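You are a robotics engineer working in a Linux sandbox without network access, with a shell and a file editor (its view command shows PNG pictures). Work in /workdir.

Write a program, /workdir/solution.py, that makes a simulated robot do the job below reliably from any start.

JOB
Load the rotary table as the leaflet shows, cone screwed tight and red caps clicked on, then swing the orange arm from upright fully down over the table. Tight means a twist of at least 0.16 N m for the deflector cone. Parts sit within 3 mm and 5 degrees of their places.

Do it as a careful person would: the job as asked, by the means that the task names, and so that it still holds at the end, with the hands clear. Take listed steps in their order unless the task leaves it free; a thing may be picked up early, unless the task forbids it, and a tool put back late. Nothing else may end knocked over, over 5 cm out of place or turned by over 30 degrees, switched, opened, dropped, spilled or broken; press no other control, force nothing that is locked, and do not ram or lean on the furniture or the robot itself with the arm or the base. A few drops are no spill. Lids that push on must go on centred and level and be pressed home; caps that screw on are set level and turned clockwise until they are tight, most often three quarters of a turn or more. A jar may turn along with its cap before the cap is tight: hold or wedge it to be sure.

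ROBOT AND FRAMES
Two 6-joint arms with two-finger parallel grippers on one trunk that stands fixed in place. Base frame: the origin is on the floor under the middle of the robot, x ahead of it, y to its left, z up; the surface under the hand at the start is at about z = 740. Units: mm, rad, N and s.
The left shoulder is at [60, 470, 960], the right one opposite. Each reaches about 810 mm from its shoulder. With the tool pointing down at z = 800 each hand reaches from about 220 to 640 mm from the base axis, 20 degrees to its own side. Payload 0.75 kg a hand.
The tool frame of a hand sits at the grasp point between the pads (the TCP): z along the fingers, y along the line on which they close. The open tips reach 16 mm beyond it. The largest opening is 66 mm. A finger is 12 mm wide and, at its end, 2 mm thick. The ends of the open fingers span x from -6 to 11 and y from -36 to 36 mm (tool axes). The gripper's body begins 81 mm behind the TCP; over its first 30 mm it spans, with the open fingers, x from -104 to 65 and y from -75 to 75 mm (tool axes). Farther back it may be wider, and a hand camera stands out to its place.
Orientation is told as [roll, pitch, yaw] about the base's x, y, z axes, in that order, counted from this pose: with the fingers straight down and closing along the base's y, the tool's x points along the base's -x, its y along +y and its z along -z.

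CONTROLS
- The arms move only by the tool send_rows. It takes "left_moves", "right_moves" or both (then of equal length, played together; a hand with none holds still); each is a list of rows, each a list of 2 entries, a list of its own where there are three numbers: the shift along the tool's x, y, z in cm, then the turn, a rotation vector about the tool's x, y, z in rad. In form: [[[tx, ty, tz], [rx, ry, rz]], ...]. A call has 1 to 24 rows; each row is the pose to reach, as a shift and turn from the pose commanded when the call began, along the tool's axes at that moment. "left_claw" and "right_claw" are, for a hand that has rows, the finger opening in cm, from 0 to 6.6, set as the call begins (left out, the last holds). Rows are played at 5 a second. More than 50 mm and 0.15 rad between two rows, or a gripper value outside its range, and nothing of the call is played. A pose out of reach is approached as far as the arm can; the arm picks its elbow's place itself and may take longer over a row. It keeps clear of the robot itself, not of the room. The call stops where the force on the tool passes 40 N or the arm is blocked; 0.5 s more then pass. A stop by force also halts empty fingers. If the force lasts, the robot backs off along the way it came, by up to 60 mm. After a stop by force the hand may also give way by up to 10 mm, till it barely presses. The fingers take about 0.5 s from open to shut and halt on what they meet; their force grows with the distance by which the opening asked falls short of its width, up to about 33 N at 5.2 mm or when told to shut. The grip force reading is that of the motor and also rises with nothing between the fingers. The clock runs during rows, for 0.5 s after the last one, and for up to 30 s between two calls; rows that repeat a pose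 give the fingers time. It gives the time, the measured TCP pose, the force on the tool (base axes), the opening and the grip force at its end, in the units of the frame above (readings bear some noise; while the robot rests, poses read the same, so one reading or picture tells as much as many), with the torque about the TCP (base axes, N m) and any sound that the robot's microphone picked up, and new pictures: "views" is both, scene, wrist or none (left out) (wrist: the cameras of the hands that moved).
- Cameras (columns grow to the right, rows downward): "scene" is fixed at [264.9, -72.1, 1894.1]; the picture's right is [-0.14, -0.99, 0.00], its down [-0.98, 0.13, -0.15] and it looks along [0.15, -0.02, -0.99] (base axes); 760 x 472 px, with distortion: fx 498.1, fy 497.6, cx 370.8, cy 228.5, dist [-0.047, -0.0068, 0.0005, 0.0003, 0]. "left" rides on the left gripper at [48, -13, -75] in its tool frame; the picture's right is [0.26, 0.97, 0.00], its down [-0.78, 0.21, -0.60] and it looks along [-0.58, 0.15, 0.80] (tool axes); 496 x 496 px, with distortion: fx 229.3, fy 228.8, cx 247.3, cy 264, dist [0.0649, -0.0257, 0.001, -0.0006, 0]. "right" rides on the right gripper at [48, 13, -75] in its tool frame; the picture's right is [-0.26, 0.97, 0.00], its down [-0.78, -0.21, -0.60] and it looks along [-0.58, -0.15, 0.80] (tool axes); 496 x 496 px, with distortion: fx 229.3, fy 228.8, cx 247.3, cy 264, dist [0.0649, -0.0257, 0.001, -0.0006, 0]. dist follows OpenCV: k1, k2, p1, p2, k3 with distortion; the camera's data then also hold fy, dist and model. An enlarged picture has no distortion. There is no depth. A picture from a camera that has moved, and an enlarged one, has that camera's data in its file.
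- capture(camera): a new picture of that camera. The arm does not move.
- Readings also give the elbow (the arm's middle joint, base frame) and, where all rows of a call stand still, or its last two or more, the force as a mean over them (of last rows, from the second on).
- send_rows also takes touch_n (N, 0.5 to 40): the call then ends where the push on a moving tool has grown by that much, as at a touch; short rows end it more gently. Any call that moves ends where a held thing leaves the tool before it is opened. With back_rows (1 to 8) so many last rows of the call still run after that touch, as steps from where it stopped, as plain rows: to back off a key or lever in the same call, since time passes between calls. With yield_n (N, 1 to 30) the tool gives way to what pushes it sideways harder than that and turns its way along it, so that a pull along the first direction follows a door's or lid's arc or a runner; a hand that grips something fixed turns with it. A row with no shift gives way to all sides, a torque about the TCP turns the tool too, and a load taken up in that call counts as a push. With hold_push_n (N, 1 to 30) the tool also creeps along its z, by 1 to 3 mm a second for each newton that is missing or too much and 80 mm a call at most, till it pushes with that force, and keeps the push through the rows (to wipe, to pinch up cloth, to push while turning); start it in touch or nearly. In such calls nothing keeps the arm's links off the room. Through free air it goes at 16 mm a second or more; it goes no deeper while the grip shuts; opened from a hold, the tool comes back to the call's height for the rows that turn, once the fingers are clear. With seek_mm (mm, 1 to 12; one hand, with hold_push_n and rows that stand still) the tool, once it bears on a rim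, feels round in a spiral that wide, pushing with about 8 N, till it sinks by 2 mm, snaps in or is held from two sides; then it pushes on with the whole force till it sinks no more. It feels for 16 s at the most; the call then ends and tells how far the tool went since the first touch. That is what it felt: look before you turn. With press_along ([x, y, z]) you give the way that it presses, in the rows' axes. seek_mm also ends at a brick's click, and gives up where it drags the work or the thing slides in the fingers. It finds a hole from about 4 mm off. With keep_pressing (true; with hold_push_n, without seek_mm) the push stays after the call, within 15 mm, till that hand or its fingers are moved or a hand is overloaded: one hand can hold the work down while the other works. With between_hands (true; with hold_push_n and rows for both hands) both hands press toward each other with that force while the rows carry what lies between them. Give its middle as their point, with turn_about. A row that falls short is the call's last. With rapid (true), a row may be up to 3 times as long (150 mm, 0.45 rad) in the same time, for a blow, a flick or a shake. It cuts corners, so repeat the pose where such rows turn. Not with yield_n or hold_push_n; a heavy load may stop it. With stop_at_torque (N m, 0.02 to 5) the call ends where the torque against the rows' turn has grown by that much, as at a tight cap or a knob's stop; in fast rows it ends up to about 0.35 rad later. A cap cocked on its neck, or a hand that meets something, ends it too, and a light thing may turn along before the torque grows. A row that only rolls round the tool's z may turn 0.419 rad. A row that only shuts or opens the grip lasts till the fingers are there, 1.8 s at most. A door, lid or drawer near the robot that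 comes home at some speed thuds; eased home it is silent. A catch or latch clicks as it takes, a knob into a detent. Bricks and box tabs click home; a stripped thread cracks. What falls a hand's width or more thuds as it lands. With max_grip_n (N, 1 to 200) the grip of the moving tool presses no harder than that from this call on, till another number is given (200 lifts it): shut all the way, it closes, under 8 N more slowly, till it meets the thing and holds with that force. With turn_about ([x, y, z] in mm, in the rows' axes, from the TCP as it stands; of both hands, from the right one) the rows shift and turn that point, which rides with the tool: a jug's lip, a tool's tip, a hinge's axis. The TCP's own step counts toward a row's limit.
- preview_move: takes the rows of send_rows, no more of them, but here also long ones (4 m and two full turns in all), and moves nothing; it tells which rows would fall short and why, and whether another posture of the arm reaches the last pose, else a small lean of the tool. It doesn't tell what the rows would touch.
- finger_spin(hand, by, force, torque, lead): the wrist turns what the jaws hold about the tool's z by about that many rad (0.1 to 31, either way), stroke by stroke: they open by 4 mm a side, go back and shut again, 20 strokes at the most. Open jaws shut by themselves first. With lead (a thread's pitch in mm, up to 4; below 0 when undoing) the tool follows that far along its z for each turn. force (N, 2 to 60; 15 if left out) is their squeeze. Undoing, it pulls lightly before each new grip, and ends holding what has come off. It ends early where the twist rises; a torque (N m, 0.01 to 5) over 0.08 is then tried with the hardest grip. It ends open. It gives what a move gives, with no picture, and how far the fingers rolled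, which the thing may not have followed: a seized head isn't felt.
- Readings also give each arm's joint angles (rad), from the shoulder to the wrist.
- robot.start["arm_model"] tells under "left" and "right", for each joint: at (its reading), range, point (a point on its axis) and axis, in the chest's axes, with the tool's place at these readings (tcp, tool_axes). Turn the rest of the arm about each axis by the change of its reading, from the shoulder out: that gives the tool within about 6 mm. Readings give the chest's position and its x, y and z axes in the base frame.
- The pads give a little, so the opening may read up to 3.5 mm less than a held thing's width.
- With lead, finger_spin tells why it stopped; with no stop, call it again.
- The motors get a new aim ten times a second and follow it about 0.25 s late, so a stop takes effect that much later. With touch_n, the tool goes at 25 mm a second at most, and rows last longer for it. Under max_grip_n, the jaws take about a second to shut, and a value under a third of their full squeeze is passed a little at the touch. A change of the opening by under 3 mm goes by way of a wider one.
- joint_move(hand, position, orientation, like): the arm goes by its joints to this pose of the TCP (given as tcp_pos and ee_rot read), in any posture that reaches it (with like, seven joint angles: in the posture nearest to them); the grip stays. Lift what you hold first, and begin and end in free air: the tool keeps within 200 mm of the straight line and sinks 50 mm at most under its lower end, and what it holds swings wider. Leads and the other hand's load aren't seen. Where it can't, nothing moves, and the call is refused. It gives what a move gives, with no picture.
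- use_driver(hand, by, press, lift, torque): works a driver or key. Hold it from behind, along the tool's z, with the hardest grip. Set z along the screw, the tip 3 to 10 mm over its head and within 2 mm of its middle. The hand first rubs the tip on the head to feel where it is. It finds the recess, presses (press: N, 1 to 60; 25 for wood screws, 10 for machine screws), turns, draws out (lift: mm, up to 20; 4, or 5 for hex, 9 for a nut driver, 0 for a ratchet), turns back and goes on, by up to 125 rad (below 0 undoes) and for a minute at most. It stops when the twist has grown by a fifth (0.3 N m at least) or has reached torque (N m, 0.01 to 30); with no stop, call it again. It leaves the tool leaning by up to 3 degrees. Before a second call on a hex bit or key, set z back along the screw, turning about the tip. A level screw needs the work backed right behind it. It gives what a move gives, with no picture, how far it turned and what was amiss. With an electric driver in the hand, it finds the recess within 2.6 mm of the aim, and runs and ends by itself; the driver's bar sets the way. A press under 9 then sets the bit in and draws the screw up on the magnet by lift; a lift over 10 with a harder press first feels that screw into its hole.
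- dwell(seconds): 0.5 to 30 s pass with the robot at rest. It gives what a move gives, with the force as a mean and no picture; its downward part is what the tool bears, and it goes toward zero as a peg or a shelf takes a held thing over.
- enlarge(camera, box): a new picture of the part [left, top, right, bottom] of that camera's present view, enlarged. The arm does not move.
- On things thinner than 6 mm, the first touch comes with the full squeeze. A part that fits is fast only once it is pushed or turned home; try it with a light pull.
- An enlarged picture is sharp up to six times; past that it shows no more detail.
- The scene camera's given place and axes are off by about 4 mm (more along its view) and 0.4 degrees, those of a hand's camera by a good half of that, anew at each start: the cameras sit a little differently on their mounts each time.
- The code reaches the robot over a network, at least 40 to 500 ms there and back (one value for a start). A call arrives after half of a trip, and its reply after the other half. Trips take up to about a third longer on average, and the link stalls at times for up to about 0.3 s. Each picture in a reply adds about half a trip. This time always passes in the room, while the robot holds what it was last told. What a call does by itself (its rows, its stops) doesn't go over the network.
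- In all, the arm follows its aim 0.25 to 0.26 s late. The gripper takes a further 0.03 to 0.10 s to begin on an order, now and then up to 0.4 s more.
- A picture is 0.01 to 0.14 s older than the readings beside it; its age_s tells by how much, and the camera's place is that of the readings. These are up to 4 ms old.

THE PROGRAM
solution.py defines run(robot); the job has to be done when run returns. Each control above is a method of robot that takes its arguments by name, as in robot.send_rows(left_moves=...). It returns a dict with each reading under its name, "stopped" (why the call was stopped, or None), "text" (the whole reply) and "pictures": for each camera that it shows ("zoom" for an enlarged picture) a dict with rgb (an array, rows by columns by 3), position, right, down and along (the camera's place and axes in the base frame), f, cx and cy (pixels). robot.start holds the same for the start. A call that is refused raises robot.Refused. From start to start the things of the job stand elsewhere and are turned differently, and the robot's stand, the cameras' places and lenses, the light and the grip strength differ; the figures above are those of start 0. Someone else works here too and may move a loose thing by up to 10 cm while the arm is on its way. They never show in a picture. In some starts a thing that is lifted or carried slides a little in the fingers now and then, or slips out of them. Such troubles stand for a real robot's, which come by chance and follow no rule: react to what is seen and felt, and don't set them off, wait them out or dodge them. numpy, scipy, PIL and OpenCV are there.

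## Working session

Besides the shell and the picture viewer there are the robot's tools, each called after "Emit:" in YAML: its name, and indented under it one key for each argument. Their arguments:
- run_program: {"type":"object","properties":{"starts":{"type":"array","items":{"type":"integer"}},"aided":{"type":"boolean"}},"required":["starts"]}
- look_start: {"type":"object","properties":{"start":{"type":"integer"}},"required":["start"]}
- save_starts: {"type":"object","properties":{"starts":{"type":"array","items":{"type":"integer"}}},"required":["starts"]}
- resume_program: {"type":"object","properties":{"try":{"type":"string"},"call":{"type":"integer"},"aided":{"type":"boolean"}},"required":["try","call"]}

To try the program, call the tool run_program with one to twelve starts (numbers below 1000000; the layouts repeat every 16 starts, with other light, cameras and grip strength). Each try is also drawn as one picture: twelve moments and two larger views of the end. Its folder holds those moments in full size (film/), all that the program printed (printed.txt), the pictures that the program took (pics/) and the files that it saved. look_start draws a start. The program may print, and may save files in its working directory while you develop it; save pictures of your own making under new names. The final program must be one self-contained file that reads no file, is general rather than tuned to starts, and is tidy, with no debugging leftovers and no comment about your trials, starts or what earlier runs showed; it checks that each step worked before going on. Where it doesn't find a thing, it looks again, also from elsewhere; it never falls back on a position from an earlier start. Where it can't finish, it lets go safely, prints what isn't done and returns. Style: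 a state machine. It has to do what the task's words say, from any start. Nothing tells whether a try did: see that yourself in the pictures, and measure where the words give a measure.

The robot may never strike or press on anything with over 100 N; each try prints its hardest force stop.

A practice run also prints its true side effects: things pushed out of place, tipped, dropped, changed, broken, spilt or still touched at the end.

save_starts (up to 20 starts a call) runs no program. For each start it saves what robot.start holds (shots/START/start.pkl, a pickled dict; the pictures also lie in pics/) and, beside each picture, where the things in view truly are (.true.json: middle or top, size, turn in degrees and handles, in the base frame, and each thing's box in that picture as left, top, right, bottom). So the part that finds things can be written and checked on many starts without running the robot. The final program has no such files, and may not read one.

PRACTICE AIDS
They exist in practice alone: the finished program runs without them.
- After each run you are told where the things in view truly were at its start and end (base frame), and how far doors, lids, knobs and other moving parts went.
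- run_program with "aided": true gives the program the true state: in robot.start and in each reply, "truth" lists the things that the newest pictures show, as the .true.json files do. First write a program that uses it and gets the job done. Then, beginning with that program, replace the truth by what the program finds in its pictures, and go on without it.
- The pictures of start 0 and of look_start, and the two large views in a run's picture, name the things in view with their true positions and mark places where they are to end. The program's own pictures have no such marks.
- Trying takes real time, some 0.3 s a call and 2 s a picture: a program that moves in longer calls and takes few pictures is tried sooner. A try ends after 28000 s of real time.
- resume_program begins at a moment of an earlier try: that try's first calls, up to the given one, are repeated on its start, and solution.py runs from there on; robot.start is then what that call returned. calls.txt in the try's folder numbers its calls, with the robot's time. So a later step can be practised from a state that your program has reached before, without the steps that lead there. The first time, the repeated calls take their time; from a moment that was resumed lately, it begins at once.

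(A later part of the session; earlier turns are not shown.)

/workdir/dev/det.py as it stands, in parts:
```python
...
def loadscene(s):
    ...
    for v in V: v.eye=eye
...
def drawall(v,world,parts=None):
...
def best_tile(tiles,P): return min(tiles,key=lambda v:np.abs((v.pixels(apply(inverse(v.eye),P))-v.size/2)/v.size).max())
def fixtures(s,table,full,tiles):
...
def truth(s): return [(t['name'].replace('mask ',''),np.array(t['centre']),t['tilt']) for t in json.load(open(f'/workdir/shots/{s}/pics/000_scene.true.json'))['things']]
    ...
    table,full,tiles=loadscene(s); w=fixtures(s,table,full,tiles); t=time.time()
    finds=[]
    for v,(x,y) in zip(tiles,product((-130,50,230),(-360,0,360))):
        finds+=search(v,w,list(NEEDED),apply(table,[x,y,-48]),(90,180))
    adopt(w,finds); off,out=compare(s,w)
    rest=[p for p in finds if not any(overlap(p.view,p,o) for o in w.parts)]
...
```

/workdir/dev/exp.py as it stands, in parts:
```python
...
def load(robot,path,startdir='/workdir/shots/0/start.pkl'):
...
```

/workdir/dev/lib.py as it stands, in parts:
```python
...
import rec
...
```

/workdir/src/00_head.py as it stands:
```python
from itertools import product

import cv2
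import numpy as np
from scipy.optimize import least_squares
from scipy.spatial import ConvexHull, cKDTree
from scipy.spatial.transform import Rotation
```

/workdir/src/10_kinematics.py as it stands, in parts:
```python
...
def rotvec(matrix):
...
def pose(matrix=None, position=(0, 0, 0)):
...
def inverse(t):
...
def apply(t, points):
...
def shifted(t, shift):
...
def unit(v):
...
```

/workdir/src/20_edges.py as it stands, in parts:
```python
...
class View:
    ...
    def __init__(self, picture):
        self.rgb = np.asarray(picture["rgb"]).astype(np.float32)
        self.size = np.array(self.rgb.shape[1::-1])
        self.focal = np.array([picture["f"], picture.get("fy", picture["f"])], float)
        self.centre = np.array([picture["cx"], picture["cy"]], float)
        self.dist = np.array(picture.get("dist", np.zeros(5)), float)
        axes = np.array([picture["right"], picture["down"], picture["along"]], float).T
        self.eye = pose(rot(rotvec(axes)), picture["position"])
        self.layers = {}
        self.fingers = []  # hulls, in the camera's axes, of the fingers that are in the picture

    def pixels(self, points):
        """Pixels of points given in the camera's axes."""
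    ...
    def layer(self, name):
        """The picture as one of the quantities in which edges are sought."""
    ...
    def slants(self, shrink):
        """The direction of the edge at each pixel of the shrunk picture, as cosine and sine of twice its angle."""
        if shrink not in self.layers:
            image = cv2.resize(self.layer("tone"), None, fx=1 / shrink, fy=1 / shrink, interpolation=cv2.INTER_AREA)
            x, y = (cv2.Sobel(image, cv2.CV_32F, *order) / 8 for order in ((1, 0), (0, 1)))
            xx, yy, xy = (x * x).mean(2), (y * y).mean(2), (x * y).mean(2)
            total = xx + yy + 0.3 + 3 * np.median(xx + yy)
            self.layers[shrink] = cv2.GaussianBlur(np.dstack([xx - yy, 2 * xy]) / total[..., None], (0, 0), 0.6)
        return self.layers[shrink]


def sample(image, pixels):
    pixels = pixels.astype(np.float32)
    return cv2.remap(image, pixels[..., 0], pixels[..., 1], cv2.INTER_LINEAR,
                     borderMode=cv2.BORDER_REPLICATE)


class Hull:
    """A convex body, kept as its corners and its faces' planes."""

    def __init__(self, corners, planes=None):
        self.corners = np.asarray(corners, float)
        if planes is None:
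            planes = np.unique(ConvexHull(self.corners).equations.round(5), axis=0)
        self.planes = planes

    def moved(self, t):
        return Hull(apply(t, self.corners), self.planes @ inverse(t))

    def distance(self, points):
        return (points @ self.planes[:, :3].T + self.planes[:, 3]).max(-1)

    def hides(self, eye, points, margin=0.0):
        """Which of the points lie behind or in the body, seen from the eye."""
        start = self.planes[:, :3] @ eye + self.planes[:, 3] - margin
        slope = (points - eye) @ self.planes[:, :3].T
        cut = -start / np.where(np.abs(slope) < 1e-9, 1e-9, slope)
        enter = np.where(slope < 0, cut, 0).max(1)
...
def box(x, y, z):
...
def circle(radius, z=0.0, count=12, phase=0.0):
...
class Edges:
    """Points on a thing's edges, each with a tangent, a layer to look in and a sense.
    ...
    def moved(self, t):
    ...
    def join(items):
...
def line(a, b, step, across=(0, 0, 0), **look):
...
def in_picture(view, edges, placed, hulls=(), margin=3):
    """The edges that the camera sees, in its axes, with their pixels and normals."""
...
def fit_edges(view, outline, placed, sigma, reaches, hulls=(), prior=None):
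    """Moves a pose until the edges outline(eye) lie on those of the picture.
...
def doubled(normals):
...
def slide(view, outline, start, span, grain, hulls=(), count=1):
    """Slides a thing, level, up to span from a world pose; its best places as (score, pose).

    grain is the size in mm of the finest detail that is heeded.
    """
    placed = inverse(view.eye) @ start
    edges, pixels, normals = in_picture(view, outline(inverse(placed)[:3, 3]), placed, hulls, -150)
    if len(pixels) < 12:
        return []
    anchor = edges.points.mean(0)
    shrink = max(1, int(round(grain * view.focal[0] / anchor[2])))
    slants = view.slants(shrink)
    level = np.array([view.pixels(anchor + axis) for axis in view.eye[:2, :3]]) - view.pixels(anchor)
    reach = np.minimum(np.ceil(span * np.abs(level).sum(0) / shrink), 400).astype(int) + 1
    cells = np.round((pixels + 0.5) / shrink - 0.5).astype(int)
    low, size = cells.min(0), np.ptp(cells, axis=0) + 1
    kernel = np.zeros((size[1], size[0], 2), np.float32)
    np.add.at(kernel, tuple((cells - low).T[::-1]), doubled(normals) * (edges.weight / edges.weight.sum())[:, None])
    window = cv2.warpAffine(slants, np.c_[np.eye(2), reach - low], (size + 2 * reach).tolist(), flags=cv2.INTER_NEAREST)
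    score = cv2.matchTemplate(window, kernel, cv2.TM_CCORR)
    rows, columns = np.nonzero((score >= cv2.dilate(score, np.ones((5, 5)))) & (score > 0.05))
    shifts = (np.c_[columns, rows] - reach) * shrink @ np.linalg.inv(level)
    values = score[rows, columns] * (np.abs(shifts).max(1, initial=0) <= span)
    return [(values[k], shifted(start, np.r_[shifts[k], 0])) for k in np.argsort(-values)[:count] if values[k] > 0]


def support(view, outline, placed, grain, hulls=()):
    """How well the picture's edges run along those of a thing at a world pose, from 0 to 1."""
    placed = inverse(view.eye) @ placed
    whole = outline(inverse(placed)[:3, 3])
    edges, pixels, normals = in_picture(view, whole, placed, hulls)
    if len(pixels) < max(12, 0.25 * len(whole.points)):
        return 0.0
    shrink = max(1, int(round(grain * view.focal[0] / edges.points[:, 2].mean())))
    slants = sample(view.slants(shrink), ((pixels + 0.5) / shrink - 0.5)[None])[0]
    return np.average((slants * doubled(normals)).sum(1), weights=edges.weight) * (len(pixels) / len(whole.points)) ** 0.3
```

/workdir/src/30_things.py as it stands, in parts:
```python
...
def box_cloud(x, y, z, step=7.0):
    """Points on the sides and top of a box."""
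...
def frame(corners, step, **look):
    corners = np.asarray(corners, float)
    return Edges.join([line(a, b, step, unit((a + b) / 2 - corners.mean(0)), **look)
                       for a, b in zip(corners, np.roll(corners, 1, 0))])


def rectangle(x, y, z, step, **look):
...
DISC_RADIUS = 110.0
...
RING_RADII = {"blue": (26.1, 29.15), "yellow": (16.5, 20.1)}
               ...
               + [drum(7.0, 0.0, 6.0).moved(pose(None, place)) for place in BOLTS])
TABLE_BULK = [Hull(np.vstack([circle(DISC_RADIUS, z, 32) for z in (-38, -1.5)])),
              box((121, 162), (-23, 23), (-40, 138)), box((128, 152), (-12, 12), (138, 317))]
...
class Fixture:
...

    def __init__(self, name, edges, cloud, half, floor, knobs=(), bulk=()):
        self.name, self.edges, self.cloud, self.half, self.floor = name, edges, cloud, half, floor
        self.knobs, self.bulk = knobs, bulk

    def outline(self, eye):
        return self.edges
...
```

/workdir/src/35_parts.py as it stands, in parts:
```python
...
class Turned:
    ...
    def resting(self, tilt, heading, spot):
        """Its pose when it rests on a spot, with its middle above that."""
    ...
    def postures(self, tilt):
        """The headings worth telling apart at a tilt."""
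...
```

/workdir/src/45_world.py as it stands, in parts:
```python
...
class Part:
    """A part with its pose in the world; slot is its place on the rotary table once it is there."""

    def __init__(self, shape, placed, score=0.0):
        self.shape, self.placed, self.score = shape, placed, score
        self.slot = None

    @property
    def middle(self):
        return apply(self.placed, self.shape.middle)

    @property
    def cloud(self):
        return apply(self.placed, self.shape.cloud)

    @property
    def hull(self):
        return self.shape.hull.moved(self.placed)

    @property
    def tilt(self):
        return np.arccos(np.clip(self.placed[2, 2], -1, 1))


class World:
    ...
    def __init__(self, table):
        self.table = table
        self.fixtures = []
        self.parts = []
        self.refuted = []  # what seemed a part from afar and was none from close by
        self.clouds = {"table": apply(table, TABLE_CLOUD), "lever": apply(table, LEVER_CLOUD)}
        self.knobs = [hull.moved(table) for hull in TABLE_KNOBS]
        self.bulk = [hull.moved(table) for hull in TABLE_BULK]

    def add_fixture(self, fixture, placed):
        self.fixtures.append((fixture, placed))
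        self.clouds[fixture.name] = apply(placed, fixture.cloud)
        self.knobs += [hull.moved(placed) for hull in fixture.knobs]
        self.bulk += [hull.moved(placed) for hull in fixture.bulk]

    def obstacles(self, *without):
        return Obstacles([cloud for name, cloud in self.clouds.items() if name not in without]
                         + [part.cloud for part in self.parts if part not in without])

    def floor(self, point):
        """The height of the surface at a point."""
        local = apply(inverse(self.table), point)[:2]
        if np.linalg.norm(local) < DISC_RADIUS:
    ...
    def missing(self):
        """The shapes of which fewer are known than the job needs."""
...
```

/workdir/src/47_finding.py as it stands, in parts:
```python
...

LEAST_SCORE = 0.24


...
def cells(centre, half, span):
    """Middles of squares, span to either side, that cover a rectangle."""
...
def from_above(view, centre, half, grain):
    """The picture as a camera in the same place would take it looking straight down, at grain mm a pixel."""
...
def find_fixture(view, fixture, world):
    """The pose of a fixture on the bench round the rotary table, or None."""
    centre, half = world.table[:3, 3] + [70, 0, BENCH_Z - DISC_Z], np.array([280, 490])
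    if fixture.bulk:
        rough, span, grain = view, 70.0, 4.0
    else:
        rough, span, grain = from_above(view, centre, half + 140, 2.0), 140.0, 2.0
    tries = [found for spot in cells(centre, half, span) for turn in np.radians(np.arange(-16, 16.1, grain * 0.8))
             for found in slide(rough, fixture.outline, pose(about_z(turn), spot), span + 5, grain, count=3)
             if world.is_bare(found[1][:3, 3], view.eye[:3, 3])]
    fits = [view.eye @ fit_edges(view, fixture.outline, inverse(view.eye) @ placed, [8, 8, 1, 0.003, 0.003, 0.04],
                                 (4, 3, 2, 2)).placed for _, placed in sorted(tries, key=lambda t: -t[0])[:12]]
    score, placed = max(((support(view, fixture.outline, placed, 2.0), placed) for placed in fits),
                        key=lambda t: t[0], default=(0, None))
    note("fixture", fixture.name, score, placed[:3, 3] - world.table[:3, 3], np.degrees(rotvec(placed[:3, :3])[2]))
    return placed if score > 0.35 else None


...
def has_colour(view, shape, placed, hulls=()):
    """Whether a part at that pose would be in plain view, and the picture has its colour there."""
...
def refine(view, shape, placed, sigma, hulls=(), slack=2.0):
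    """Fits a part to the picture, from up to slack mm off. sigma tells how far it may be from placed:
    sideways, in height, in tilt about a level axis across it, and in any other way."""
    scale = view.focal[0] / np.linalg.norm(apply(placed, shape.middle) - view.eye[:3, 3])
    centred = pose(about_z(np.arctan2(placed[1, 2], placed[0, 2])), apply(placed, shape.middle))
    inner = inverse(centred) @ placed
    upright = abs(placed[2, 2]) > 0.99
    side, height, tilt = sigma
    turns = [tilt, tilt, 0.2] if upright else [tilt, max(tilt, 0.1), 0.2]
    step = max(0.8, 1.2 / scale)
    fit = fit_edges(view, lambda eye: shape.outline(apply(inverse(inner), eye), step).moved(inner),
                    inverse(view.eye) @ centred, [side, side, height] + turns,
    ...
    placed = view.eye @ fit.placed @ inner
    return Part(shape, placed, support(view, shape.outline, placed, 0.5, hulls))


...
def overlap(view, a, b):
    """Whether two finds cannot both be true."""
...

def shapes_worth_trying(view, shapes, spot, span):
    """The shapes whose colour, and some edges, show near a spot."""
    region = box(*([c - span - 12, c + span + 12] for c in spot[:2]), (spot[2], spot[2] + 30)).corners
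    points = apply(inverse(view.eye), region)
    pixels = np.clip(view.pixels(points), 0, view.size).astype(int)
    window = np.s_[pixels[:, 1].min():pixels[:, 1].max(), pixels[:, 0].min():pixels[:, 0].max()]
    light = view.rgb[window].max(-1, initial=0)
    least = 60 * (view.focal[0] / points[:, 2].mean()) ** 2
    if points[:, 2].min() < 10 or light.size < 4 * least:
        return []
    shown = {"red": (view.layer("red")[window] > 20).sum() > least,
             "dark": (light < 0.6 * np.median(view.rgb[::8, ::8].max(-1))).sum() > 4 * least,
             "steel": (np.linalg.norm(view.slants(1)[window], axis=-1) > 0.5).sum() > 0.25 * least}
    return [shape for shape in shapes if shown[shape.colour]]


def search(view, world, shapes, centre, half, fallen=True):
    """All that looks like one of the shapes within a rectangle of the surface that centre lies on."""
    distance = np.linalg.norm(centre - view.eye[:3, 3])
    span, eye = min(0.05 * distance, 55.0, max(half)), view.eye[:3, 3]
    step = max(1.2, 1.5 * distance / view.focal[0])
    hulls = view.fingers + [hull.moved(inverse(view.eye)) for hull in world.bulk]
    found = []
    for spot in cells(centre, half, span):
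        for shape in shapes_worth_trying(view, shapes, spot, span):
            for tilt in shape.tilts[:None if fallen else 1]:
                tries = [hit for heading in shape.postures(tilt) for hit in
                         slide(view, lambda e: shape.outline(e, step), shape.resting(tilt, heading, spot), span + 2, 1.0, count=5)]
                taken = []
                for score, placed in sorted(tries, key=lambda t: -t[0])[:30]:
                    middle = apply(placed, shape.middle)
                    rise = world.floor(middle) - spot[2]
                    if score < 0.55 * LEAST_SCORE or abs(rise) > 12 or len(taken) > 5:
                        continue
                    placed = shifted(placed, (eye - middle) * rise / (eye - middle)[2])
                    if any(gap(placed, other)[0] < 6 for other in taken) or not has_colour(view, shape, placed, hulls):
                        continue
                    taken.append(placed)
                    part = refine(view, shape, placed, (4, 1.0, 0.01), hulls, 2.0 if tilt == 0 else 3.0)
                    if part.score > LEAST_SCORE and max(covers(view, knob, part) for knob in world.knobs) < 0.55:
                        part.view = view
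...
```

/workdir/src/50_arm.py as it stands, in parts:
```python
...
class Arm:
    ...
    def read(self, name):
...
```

View /workdir/view/a.png

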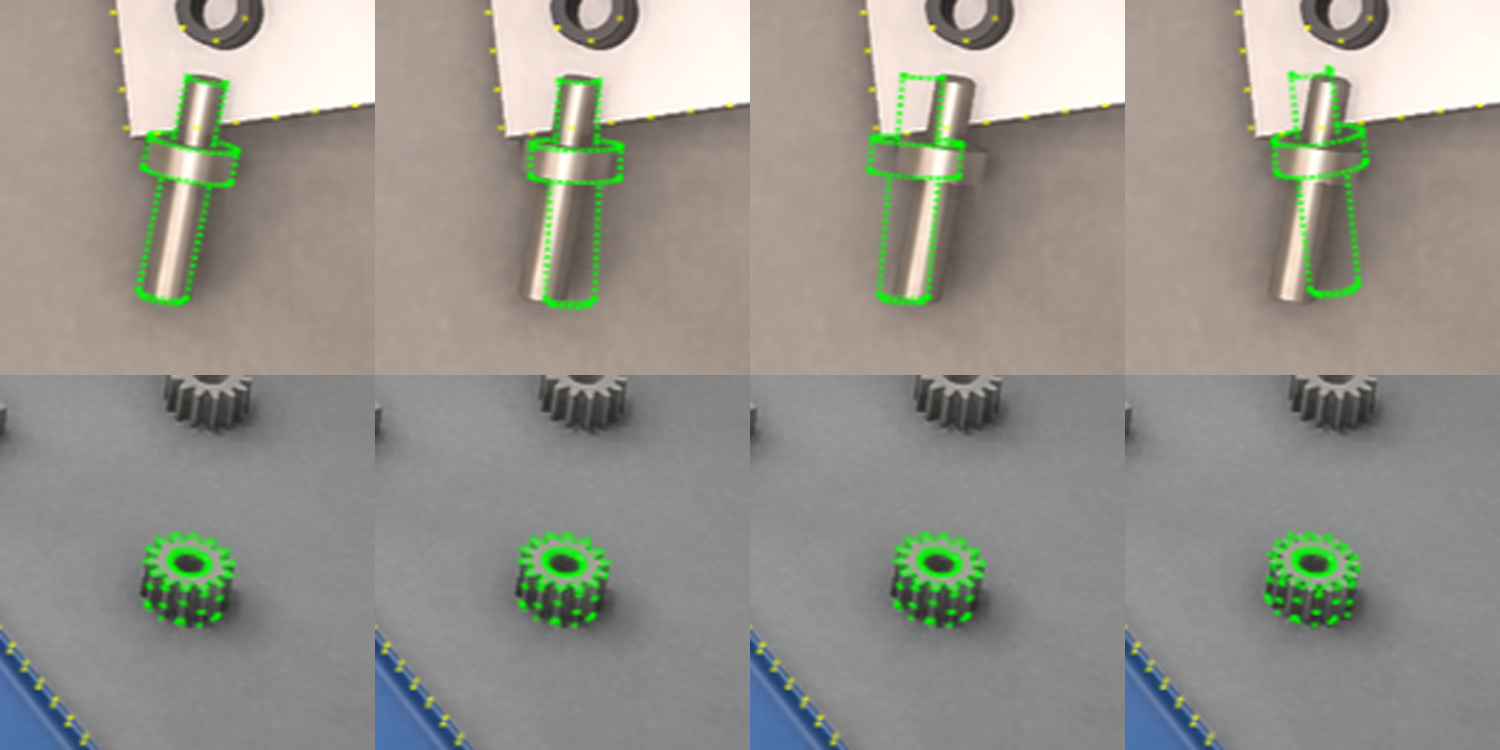

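```bash
cd /workdir; python3 - <<'E'
p='src/20_edges.py'; s=open(p).read()
s=s.replace('''        self.fingers = []  # hulls, in the camera's axes, of the fingers that are in the picture
''','''        self.fingers = []  # hulls, in the camera's axes, of the fingers that are in the picture
        self.free = np.ones(self.rgb.shape[:2], np.float32)  # 0 where known things account for the picture
''')
s=s.replace('''        return self.layers[shrink]


def sample''','''        return self.layers[shrink]

    def free_slants(self, shrink):
        if ("free", shrink) not in self.layers:
            slants = self.slants(shrink)
            free = cv2.resize(self.free, slants.shape[1::-1], interpolation=cv2.INTER_AREA)
            self.layers["free", shrink] = slants * free[..., None]
        return self.layers["free", shrink]

    def blotted(self, bodies, strokes=()):
        """A copy in which these convex bodies and strokes of world points count as accounted for."""
        view = copy(self)
        view.free = self.free.copy()
        view.layers = {name: layer for name, layer in self.layers.items() if not isinstance(name, tuple)}
        for points, solid in [(points, True) for points in bodies] + [(points, False) for points in strokes]:
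            points = apply(inverse(self.eye), points)
            points = points[points[:, 2] > 0.55 * np.linalg.norm(points, axis=1)]
            if len(points) < 2:
                continue
            pixels = np.round(self.pixels(points)).astype(np.int32)
            width = int(np.clip(2.5 * self.focal[0] / points[:, 2].mean(), 2, 40))
            if solid:
                pixels = cv2.convexHull(pixels)
                cv2.fillConvexPoly(view.free, pixels, 0)
            cv2.polylines(view.free, [pixels], solid, 0, width)
        return view


def sample''')
s=s.replace("    slants = view.slants(shrink)\n    level","    slants = view.free_slants(shrink)\n    level")
a=s.index('def support')
s=s[:a]+'''def support(view, outline, placed, grain, hulls=()):
    """How well the picture's edges run along those of a thing at a world pose, from 0 to 1.

    Edges of all directions have to agree. None where too little of the thing is in sight.
    """
    placed = inverse(view.eye) @ placed
    whole = outline(inverse(placed)[:3, 3])
    edges, pixels, normals = in_picture(view, whole, placed, hulls)
    if len(pixels) < 12:
        return None
    weights = edges.weight * sample(view.free, pixels[None])[0]
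    share = len(pixels) / len(whole.points) * weights.sum() / edges.weight.sum()
    if share < 0.25:
        return None
    shrink = max(1, int(round(grain * view.focal[0] / edges.points[:, 2].mean())))
    slants = sample(view.slants(shrink), ((pixels + 0.5) / shrink - 0.5)[None])[0]
    directions = doubled(normals)
    weights = weights / np.sqrt(np.maximum(directions @ directions.T, 0) ** 2 @ weights + 1e-6)
    return np.average((slants * directions).sum(1), weights=weights) * share ** 0.3
'''
open(p,'w').write(s)
p='src/00_head.py'; s=open(p).read()
s=s.replace("from itertools","from copy import copy\nfrom itertools"); open(p,'w').write(s)

p='src/30_things.py'; s=open(p).read()
s=s.replace('''TABLE_BULK =''','''TABLE_STROKES = ([rectangle(120, 120, z, 8.0).points for z in (-48, -38)] + [circle(DISC_RADIUS, 0, 60)[np.r_[:60, 0]]]
                 + [box_cloud((118, 172), (-40, 40), (-36, -36))[:0]]
                 + [circle(np.mean(RING_RADII[colour]) + d, 0, 24)[np.r_[:24, 0]] + place
                    for place, colour in zip(SOCKETS, RING_COLOUR) for d in (-1.5, 1.5)])
TABLE_BULK =''').replace('''                 + [box_cloud((118, 172), (-40, 40), (-36, -36))[:0]]\n''','')
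s=s.replace('''    return Edges.join([line(a, b, step, unit((a + b) / 2 - corners.mean(0)), **look)
                       for a, b in zip(corners, np.roll(corners, 1, 0))])''','''    return Edges.join([line(a, b, step, unit((a + b) / 2 - corners.mean(0)), **look)
                       for a, b in zip(corners, np.roll(corners, -1, 0))])''')
s=s.replace('''    def __init__(self, name, edges, cloud, half, floor, knobs=(), bulk=()):
        self.name, self.edges, self.cloud, self.half, self.floor = name, edges, cloud, half, floor
        self.knobs, self.bulk = knobs, bulk
''','''    def __init__(self, name, edges, cloud, half, floor, knobs=(), bulk=()):
        self.name, self.edges, self.cloud, self.half, self.floor = name, edges, cloud, half, floor
        self.knobs, self.bulk = knobs, bulk
        self.strokes = [] if bulk else [rectangle(half[0] - k, half[1] - k, z, 8.0).points for k, z in ((0, 0), (1.5, 9))]
''')
open(p,'w').write(s)

p='src/45_world.py'; s=open(p).read()
s=s.replace('''        self.bulk = [hull.moved(table) for hull in TABLE_BULK]
''','''        self.bulk = [hull.moved(table) for hull in TABLE_BULK]
        self.strokes = [apply(table, points) for points in TABLE_STROKES]
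''').replace('''        self.bulk += [hull.moved(placed) for hull in fixture.bulk]
''','''        self.bulk += [hull.moved(placed) for hull in fixture.bulk]
        self.strokes += [apply(placed, points) for points in fixture.strokes]

    def unexplained(self, view, *without):
        """The picture with all that is known blotted out."""
        bodies = [hull.corners for hull in self.knobs] + [points for part in self.parts if part not in without
                                                          for points in part.bodies]
        return view.blotted(bodies, self.strokes)
''').replace('''    @property
    def tilt''','''    @property
    def bodies(self):
        return [apply(self.placed, solid.corners) for solid in self.shape.solids]

    @property
    def tilt''')
open(p,'w').write(s)

p='src/47_finding.py'; s=open(p).read()
s=s.replace("max(((support(view, fixture.outline, placed, 2.0), placed)","max(((support(view, fixture.outline, placed, 2.0) or 0, placed)")
s=s.replace("support(view, shape.outline, placed, 0.5, hulls))","support(view, shape.outline, placed, 0.5, hulls) or 0.0)")
a=s.index('def shapes_worth_trying')
s=s[:a]+'''def shapes_worth_trying(view, shapes, spot, span):
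    """The shapes whose colour, and some edges, show near a spot."""
    region = box(*([c - span - 12, c + span + 12] for c in spot[:2]), (spot[2], spot[2] + 30)).corners
    points = apply(inverse(view.eye), region)
    pixels = np.clip(view.pixels(points), 0, view.size).astype(int)
    window = np.s_[pixels[:, 1].min():pixels[:, 1].max(), pixels[:, 0].min():pixels[:, 0].max()]
    free = view.free[window] > 0
    least = 60 * (view.focal[0] / points[:, 2].mean()) ** 2
    if points[:, 2].min() < 10 or free.sum() < 4 * least:
        return []
    shown = {"red": (view.layer("red")[window][free] > 20).sum() > least,
             "dark": (view.rgb[window][free].max(-1) < 0.6 * np.median(view.rgb[::8, ::8].max(-1))).sum() > 4 * least,
             "steel": (np.linalg.norm(view.slants(1)[window][free], axis=-1) > 0.5).sum() > 0.25 * least}
    return [shape for shape in shapes if shown[shape.colour]]


def search(view, world, shapes, centre, half, fallen):
    """All that looks like one of the shapes, upright or fallen, in a rectangle of the surface that centre lies on."""
    view = world.unexplained(view)
    distance = np.linalg.norm(centre - view.eye[:3, 3])
    span, eye = min(0.05 * distance + 8, 60.0, max(half)), view.eye[:3, 3]
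    step = max(1.2, 1.5 * distance / view.focal[0])
    hulls = view.fingers + [hull.moved(inverse(view.eye)) for hull in world.bulk]
    found = []
    for spot in cells(centre, half, span):
        for shape in shapes_worth_trying(view, shapes, spot, span):
            for tilt in shape.tilts[1:] if fallen else shape.tilts[:1]:
                tries = [hit for heading in shape.postures(tilt) for hit in
                         slide(view, lambda e: shape.outline(e, step), shape.resting(tilt, heading, spot), span + 2, 1.0, count=5)]
                taken = []
                for score, placed in sorted(tries, key=lambda t: -t[0])[:30]:
                    middle = apply(placed, shape.middle)
                    rise = world.floor(middle) - spot[2]
                    if score < 0.55 * LEAST_SCORE or abs(rise) > 12 or len(taken) > 5:
                        continue
                    placed = shifted(placed, (eye - middle) * rise / (eye - middle)[2])
                    if any(gap(placed, other)[0] < 6 for other in taken) or not has_colour(view, shape, placed, hulls):
                        continue
                    taken.append(placed)
                    part = refine(view, shape, placed, (4, 1.0, 0.01), hulls, 2.0 if tilt == 0 else 3.0)
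                    if part.score > LEAST_SCORE:
                        part.view = view
                        found.append(part)
    return found


def adopt(world, finds, least=LEAST_SCORE):
    """Takes the best finds into the world, as many of each shape as are still missing."""
    for part in sorted(finds, key=lambda part: -part.score):
        refuted = any(other.shape is part.shape and np.linalg.norm(other.middle - part.middle) < 8 for other in world.refuted)
        if (part.score >= least and part.shape in world.missing() and not refuted
                and not any(overlap(part.view, part, other) for other in world.parts)):
            world.parts.append(part)


def find_parts(world, areas):
    """Seeks the missing parts in areas given as (picture, centre, half): upright ones first, then fallen ones."""
    finds = []
    for fallen, least in ((False, SURE_SCORE), (True, LEAST_SCORE)):
        finds += [part for view, centre, half in areas for part in search(view, world, world.missing(), centre, half, fallen)]
        adopt(world, finds, least)
    return finds
'''
s=s.replace("LEAST_SCORE = 0.24","LEAST_SCORE = 0.24\nSURE_SCORE = 0.45")
open(p,'w').write(s)
p='dev/det.py'; s=open(p).read()
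a=s.index("    finds=[]"); b=s.index("off,out=compare")
s=s[:a]+"    finds=find_parts(w,[(v,apply(table,[x,y,-48]),(90,180)) for v,(x,y) in zip(tiles,product((-130,50,230),(-360,0,360)))]); "+s[b:]
open(p,'w').write(s)
E
export OMP_NUM_THREADS=1 OPENBLAS_NUM_THREADS=1; (timeout 570 python3 dev/det.py 0 1 2 3 4 5 6 7 > /tmp/a.txt 2>&1 & timeout 570 python3 dev/det.py 8 9 10 11 12 13 14 15 > /tmp/b.txt 2>&1; wait); cat /tmp/a.txt /tmp/b.txt
```

```text
start 0 t 26 off [0.81 1.92 0.04] missing [] low [('arbor', 0.44), ('arbor', 0.58), ('cap', 0.71)] rest [('arbor', 0.36), ('arbor', 0.35), ('arbor', 0.35)]
start 1 t 14 off [-0.69  3.32  0.05] missing [] low [('arbor', 0.47), ('arbor', 0.48), ('arbor', 0.49)] rest [('arbor', 0.36), ('arbor', 0.34), ('cap', 0.34)]
start 2 t 33 off [-0.46 -8.05  0.01] missing [] low [('arbor', 0.44), ('arbor', 0.5), ('arbor', 0.57)] rest [('arbor', 0.41), ('arbor', 0.4), ('arbor', 0.38)]
start 3 t 36 off [-2.24 -1.97  0.05] missing [] low [('arbor', 0.44), ('arbor', 0.57), ('arbor', 0.58)] rest [('small gear', 0.42), ('arbor', 0.41), ('arbor', 0.39)]
start 4 t 34 off [ 1.11 -0.62  0.1 ] missing [] low [('arbor', 0.49), ('arbor', 0.52), ('arbor', 0.55)] rest [('cap', 0.36), ('cap', 0.34), ('small gear', 0.32)]
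start 5 t 10 off [-0.87  0.4   0.04] missing [] low [('small gear', 0.47), ('arbor', 0.55), ('large gear', 0.56)] rest [('arbor', 0.53), ('arbor', 0.52), ('arbor', 0.51)]
start 6 t 13 off [-3.98  3.69 -0.01] missing [] low [('arbor', 0.57), ('cap', 0.61), ('arbor', 0.65)] rest [('small gear', 0.5), ('arbor', 0.49), ('arbor', 0.43)]
start 7 t 14 off [ 4.07 -6.76  0.03] missing [] low [('arbor', 0.59), ('arbor', 0.59), ('arbor', 0.61)] rest [('arbor', 0.4), ('cone', 0.38), ('arbor', 0.36)]
start 8 t 37 off [-8.28  3.99 -0.02] missing [] low [('arbor', 0.48), ('arbor', 0.51), ('arbor', 0.59)] rest [('arbor', 0.37), ('arbor', 0.35), ('arbor', 0.35)]
start 9 t 14 off [-4.35 -0.94  0.06] missing [] low [('arbor', 0.58), ('arbor', 0.67), ('arbor', 0.72)] rest [('arbor', 0.48), ('arbor', 0.48), ('arbor', 0.47)]
start 10 t 38 off [6.65 4.69 0.01] missing [] low [('arbor', 0.52), ('arbor', 0.57), ('arbor', 0.66)] rest [('arbor', 0.36), ('arbor', 0.34), ('arbor', 0.33)]
start 11 t 9 off [ 5.56 -1.63  0.05] missing [] low [('arbor', 0.52), ('arbor', 0.63), ('arbor', 0.64)] rest [('arbor', 0.33), ('cone', 0.33), ('arbor', 0.32)]
start 12 t 11 off [5.81 5.04 0.  ] missing [] low [('arbor', 0.49), ('arbor', 0.51), ('arbor', 0.62)] rest [('arbor', 0.39), ('arbor', 0.38), ('arbor', 0.35)]
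start 13 t 12 off [-9.87 -0.44  0.03] missing [] low [('arbor', 0.48), ('arbor', 0.51), ('arbor', 0.58)] rest [('arbor', 0.43), ('arbor', 0.37), ('arbor', 0.37)]
start 14 t 22 off [-1.38  1.12 -0.01] missing [] low [('arbor', 0.49), ('arbor', 0.53), ('arbor', 0.59)] rest [('small gear', 0.62), ('small gear', 0.62), ('small gear', 0.61)]
     FALSE small gear [-91.27 117.26 -22.01] 93 0.63
start 15 t 13 off [ 1.05 -1.41  0.04] missing [] low [('arbor', 0.52), ('large gear', 0.53), ('arbor', 0.54)] rest [('arbor', 0.52), ('arbor', 0.48), ('small gear', 0.46)]
     MISS arbor [ 37.   356.53 -34.  ] 100
     MISS arbor [ 29.   150.53 -20.  ] 0
     FALSE arbor [-51.3  313.36 -11.5 ] 0 0.54
     FALSE arbor [-51.36 262.7  -11.46] 0 0.52
```

```bash
cd /workdir; cat > dev/t12.py <<'E'
from det import *
ims=[]
S={s.name:s for s in NEEDED}
for s,pts in ((15,[(-51,313),(37,356),(29,150)]),(14,[(-91,117)])):
    table,full,tiles=loadscene(s); w=fixtures(s,table,full,tiles); parts=[Part(S[n],T,sc) for n,T,sc in pickle.load(open(f'dev/cache/parts{s}.pkl','rb'))]
    for x,y in pts:
        P=table[:3,3]+[x,y,-30]; v=best_tile(tiles,P); u=w.unexplained(v); c=v.pixels(apply(inverse(v.eye),P))
        a=drawall(v,w,parts); b=(v.rgb[:,:,::-1]*(.5+.5*u.free[...,None])).astype(np.uint8)
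        ims.append(np.vstack([cv2.resize(cv2.getRectSubPix(i,(150,150),(float(c[0]),float(c[1]))),(375,375),interpolation=cv2.INTER_CUBIC) for i in (a,b)]))
cv2.imwrite('view/a.png',np.hstack(ims))
print(truth(14))
E
python3 dev/t12.py
```

```text
[('arbor', array([497., 243., 768.]), 0), ('large gear', array([ 559., -657.,  748.]), 0), ('arbor', array([ 643., -132.,  768.]), 0), ('arbor', array([487., -76., 768.]), 0), ('large gear', array([ 741., -377.,  748.]), 0), ('arbor', array([653., -19., 768.]), 0), ('small gear', array([ 378., -544.,  752.]), 0), ('arbor', array([310., 155., 768.]), 0), ('large gear', array([ 302., -620.,  748.]), 0), ('arbor', array([ 333., -286.,  768.]), 0), ('small gear', array([ 303., -455.,  748.]), 0), ('cap', array([ 300., -125.,  750.]), 0), ('cap', array([ 290., -216.,  750.]), 0), ('cap', array([276., -70., 750.]), 0), ('cap', array([650., -74., 750.]), 0), ('cap', array([436., -81., 750.]), 0)]
```

View /workdir/view/a.png

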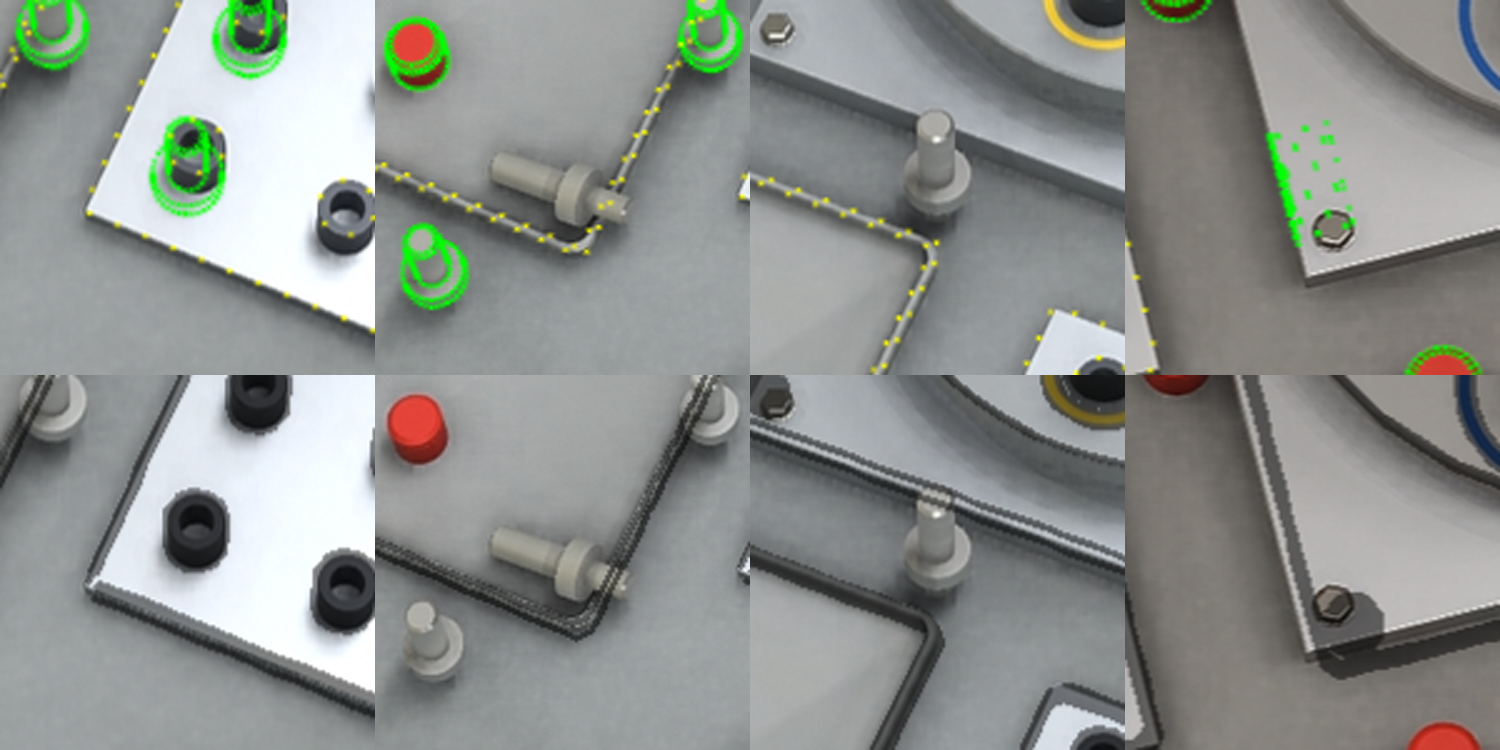

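```bash
cd /workdir; cat > dev/t12.py <<'E'
from det import *
ims=[]
for s in (14,2,3,5,6,12):
    table,full,tiles=loadscene(s); w=fixtures(s,table,full,tiles)
    v=tiles[4]; u=w.unexplained(v); b=(v.rgb[:,:,::-1]*(.5+.5*u.free[...,None])).astype(np.uint8)
    c=v.pixels(apply(inverse(v.eye),table[:3,3]+[20,0,0])); ims.append(cv2.getRectSubPix(b,(520,470),(float(c[0]),235.)))
cv2.imwrite('view/a.png',np.vstack([np.hstack(ims[:3]),np.hstack(ims[3:])]))
PL=Edges.join([rectangle(120,120,-38,4.)]+[rim(5.5,0,1.5).moved(pose(None,b+[0,0,5])) for b in BOLTS])
for s in range(16):
    table,full,tiles=loadscene(s); v=tiles[4]; P=inverse(v.eye)@table
    f=fit_edges(v,lambda e:PL,P,[3,3,.5,.001,.001,.05],(12,8,5,3,2,2),[h.moved(P) for h in TABLE_BULK]); E=inverse(P)@f.placed
    print(s,'yaw %.1f'%np.degrees(rotvec(table[:3,:3])[2]),'plate',E[:3,3],'%.1f'%np.degrees(rotvec(E[:3,:3])[2]),'%.2f'%f.share)
E
python3 dev/t12.py
```

```text
0 yaw 0.2 plate [-4.51 -1.09 -0.06] -0.0 0.30
1 yaw 0.1 plate [ 1.83  2.45 -0.05] 0.1 0.50
2 yaw 0.0 plate [-4.39 -4.38 -0.05] 0.0 0.45
3 yaw -0.2 plate [-3.17 -1.71 -0.05] -0.8 0.23
4 yaw -0.1 plate [-0.41 -1.52 -0.04] 0.1 0.61
5 yaw -0.3 plate [-0.05  4.09 -0.03] 0.1 0.36
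6 yaw -0.1 plate [-4.48  4.36 -0.1 ] 0.1 0.47
7 yaw 0.4 plate [-4.13  4.53 -0.05] 0.1 0.48
8 yaw -0.1 plate [-3.92  4.43 -0.12] 0.3 0.40
9 yaw 0.3 plate [-3.91  0.63 -0.03] -0.6 0.18
10 yaw 0.2 plate [-4.3   4.66 -0.02] 0.1 0.51
11 yaw -0.2 plate [-4.02  0.5  -0.05] 0.0 0.27
12 yaw -0.4 plate [-2.97 -1.1  -0.03] 0.8 0.19
13 yaw -0.1 plate [-2.61 -4.31 -0.05] 0.0 0.34
14 yaw -0.1 plate [-4.    4.62 -0.12] 0.1 0.49
15 yaw 0.1 plate [-4.04  3.12 -0.11] 0.1 0.46
```

View /workdir/view/a.png

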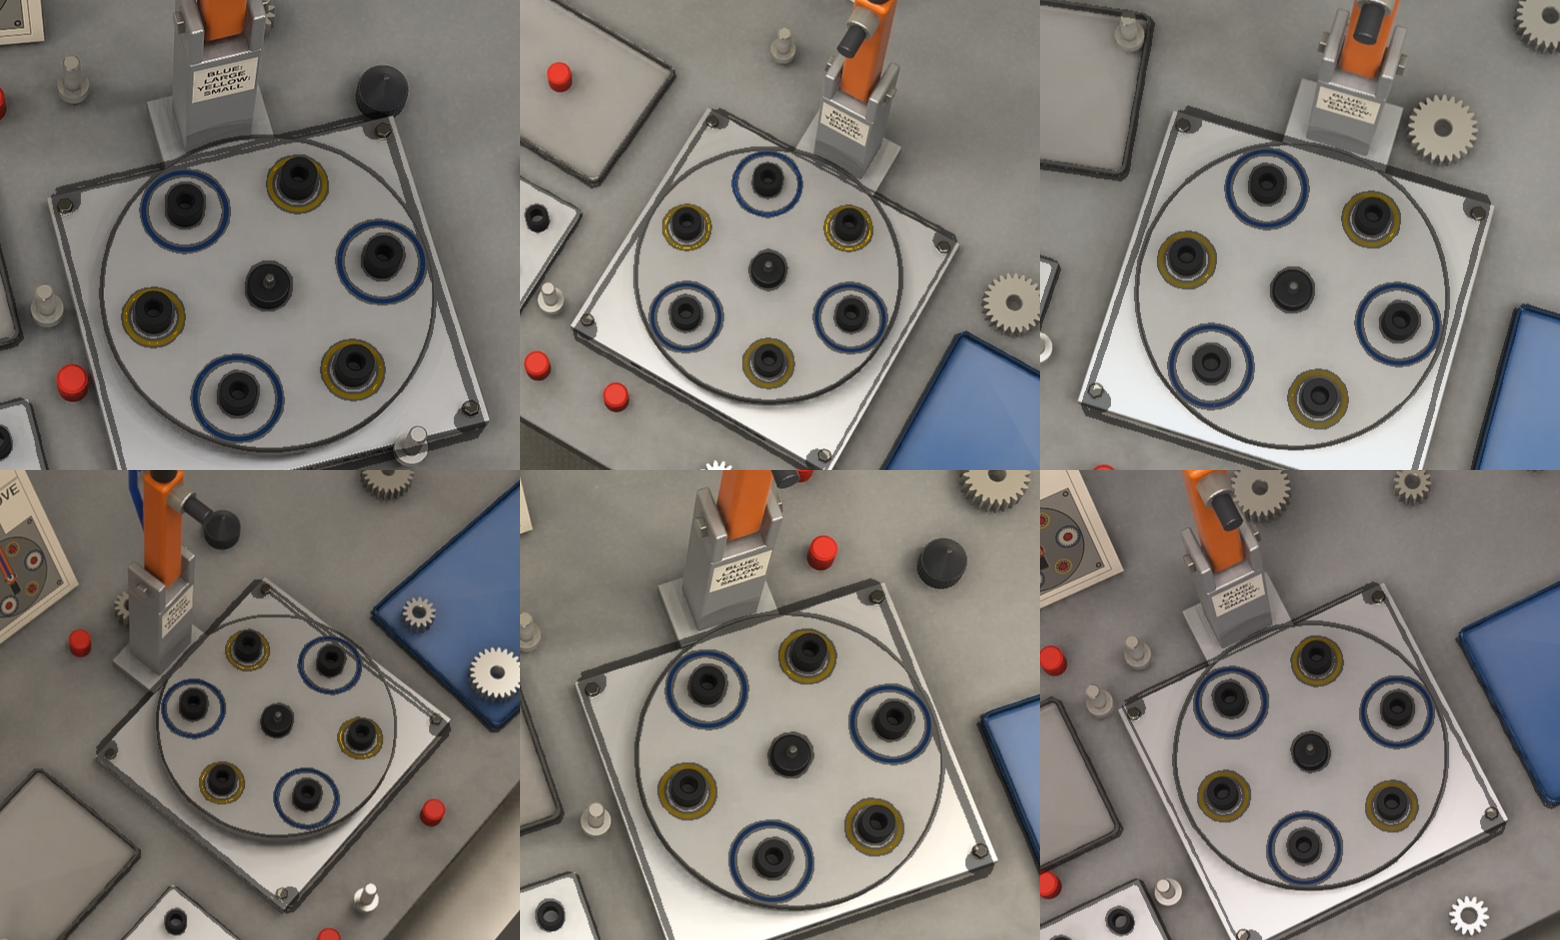

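```bash
cd /workdir; cat > dev/t12.py <<'E'
from det import *
S=[]
for s in (14,2,3,5,6,12,1,4,0):
    table,full,tiles=loadscene(s); S.append((table,tiles))
def sc(e,k=4,hulls=TABLE_BULK[:2]):
    out=[]
    for table,tiles in S:
        v=tiles[k]; P=inverse(v.eye)@table; ed,px,n=in_picture(v,e,P,[h.moved(P) for h in hulls])
        if len(px)<5: continue
        g=v.layer('tone'); d=np.linalg.norm(sample(g,(px+.7*n)[None])[0]-sample(g,(px-.7*n)[None])[0],axis=1); out.append(np.mean(np.sqrt(d)))
    return np.mean(out)
def best(f,*ranges,**k):
    r=sorted([(sc(f(*p),**k),p) for p in product(*ranges)],reverse=True); print([(round(float(a),2),np.array(p)) for a,p in r[:5]])
best(lambda h,z:rectangle(h,h,z,6.),np.arange(120,128,.5),np.arange(-42,-33,1))
best(lambda b,r,z:Edges.join([rim(r,z,1.).moved(pose(None,[b*i,b*j,0])) for i in (-1,1) for j in (-1,1)]),np.arange(106,114,1),(5,6,7),np.arange(-38,-29,2))
best(lambda y,z:Edges.join([line((128,s*y,z),(165,s*y,z),2.) for s in (-1,1)]),np.arange(30,46,1),np.arange(-42,-30,1),k=7)
best(lambda x,z:Edges.join([line((x,s*24,z),(x,s*34,z),1.) for s in (-1,1)]),np.arange(160,186,1),np.arange(-40,-34,1),k=7)
E
python3 dev/t12.py
```

```text
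[(2.98, array([124.5, -35. ])), (2.88, array([124.5, -36. ])), (2.81, array([124.5, -34. ])), (2.78, array([125., -35.])), (2.72, array([125., -36.]))]
[(2.14, array([110,   5, -36])), (2.05, array([110,   5, -34])), (2.03, array([109,   6, -36])), (1.99, array([110,   6, -38])), (1.98, array([111,   5, -38]))]
[(4.2, array([ 40, -35])), (3.94, array([ 40, -36])), (3.84, array([ 40, -34])), (3.61, array([ 40, -37])), (3.55, array([ 39, -36]))]
[(3.84, array([168, -35])), (3.6, array([168, -36])), (3.39, array([169, -38])), (3.34, array([169, -37])), (3.13, array([169, -39]))]
```

```bash
cd /workdir; cat > dev/t12.py <<'E'
from det import *
rows=[]
for s in (14,2,5,4):
    table,full,tiles=loadscene(s); row=[]
    for i,j in product((-1,1),repeat=2):
        P=apply(table,[110*i,110*j,-32]); v=best_tile(tiles,P); a=from_above(v,P,(20,20),.2); im=np.ascontiguousarray(a.rgb[:,:,::-1].astype(np.uint8)); cv2.circle(im,(100,100),30,(0,255,0),1); row.append(im)
    rows.append(np.hstack(row))
cv2.imwrite('view/a.png',np.vstack(rows))
E
python3 dev/t12.py
```

```text
(no output)
```

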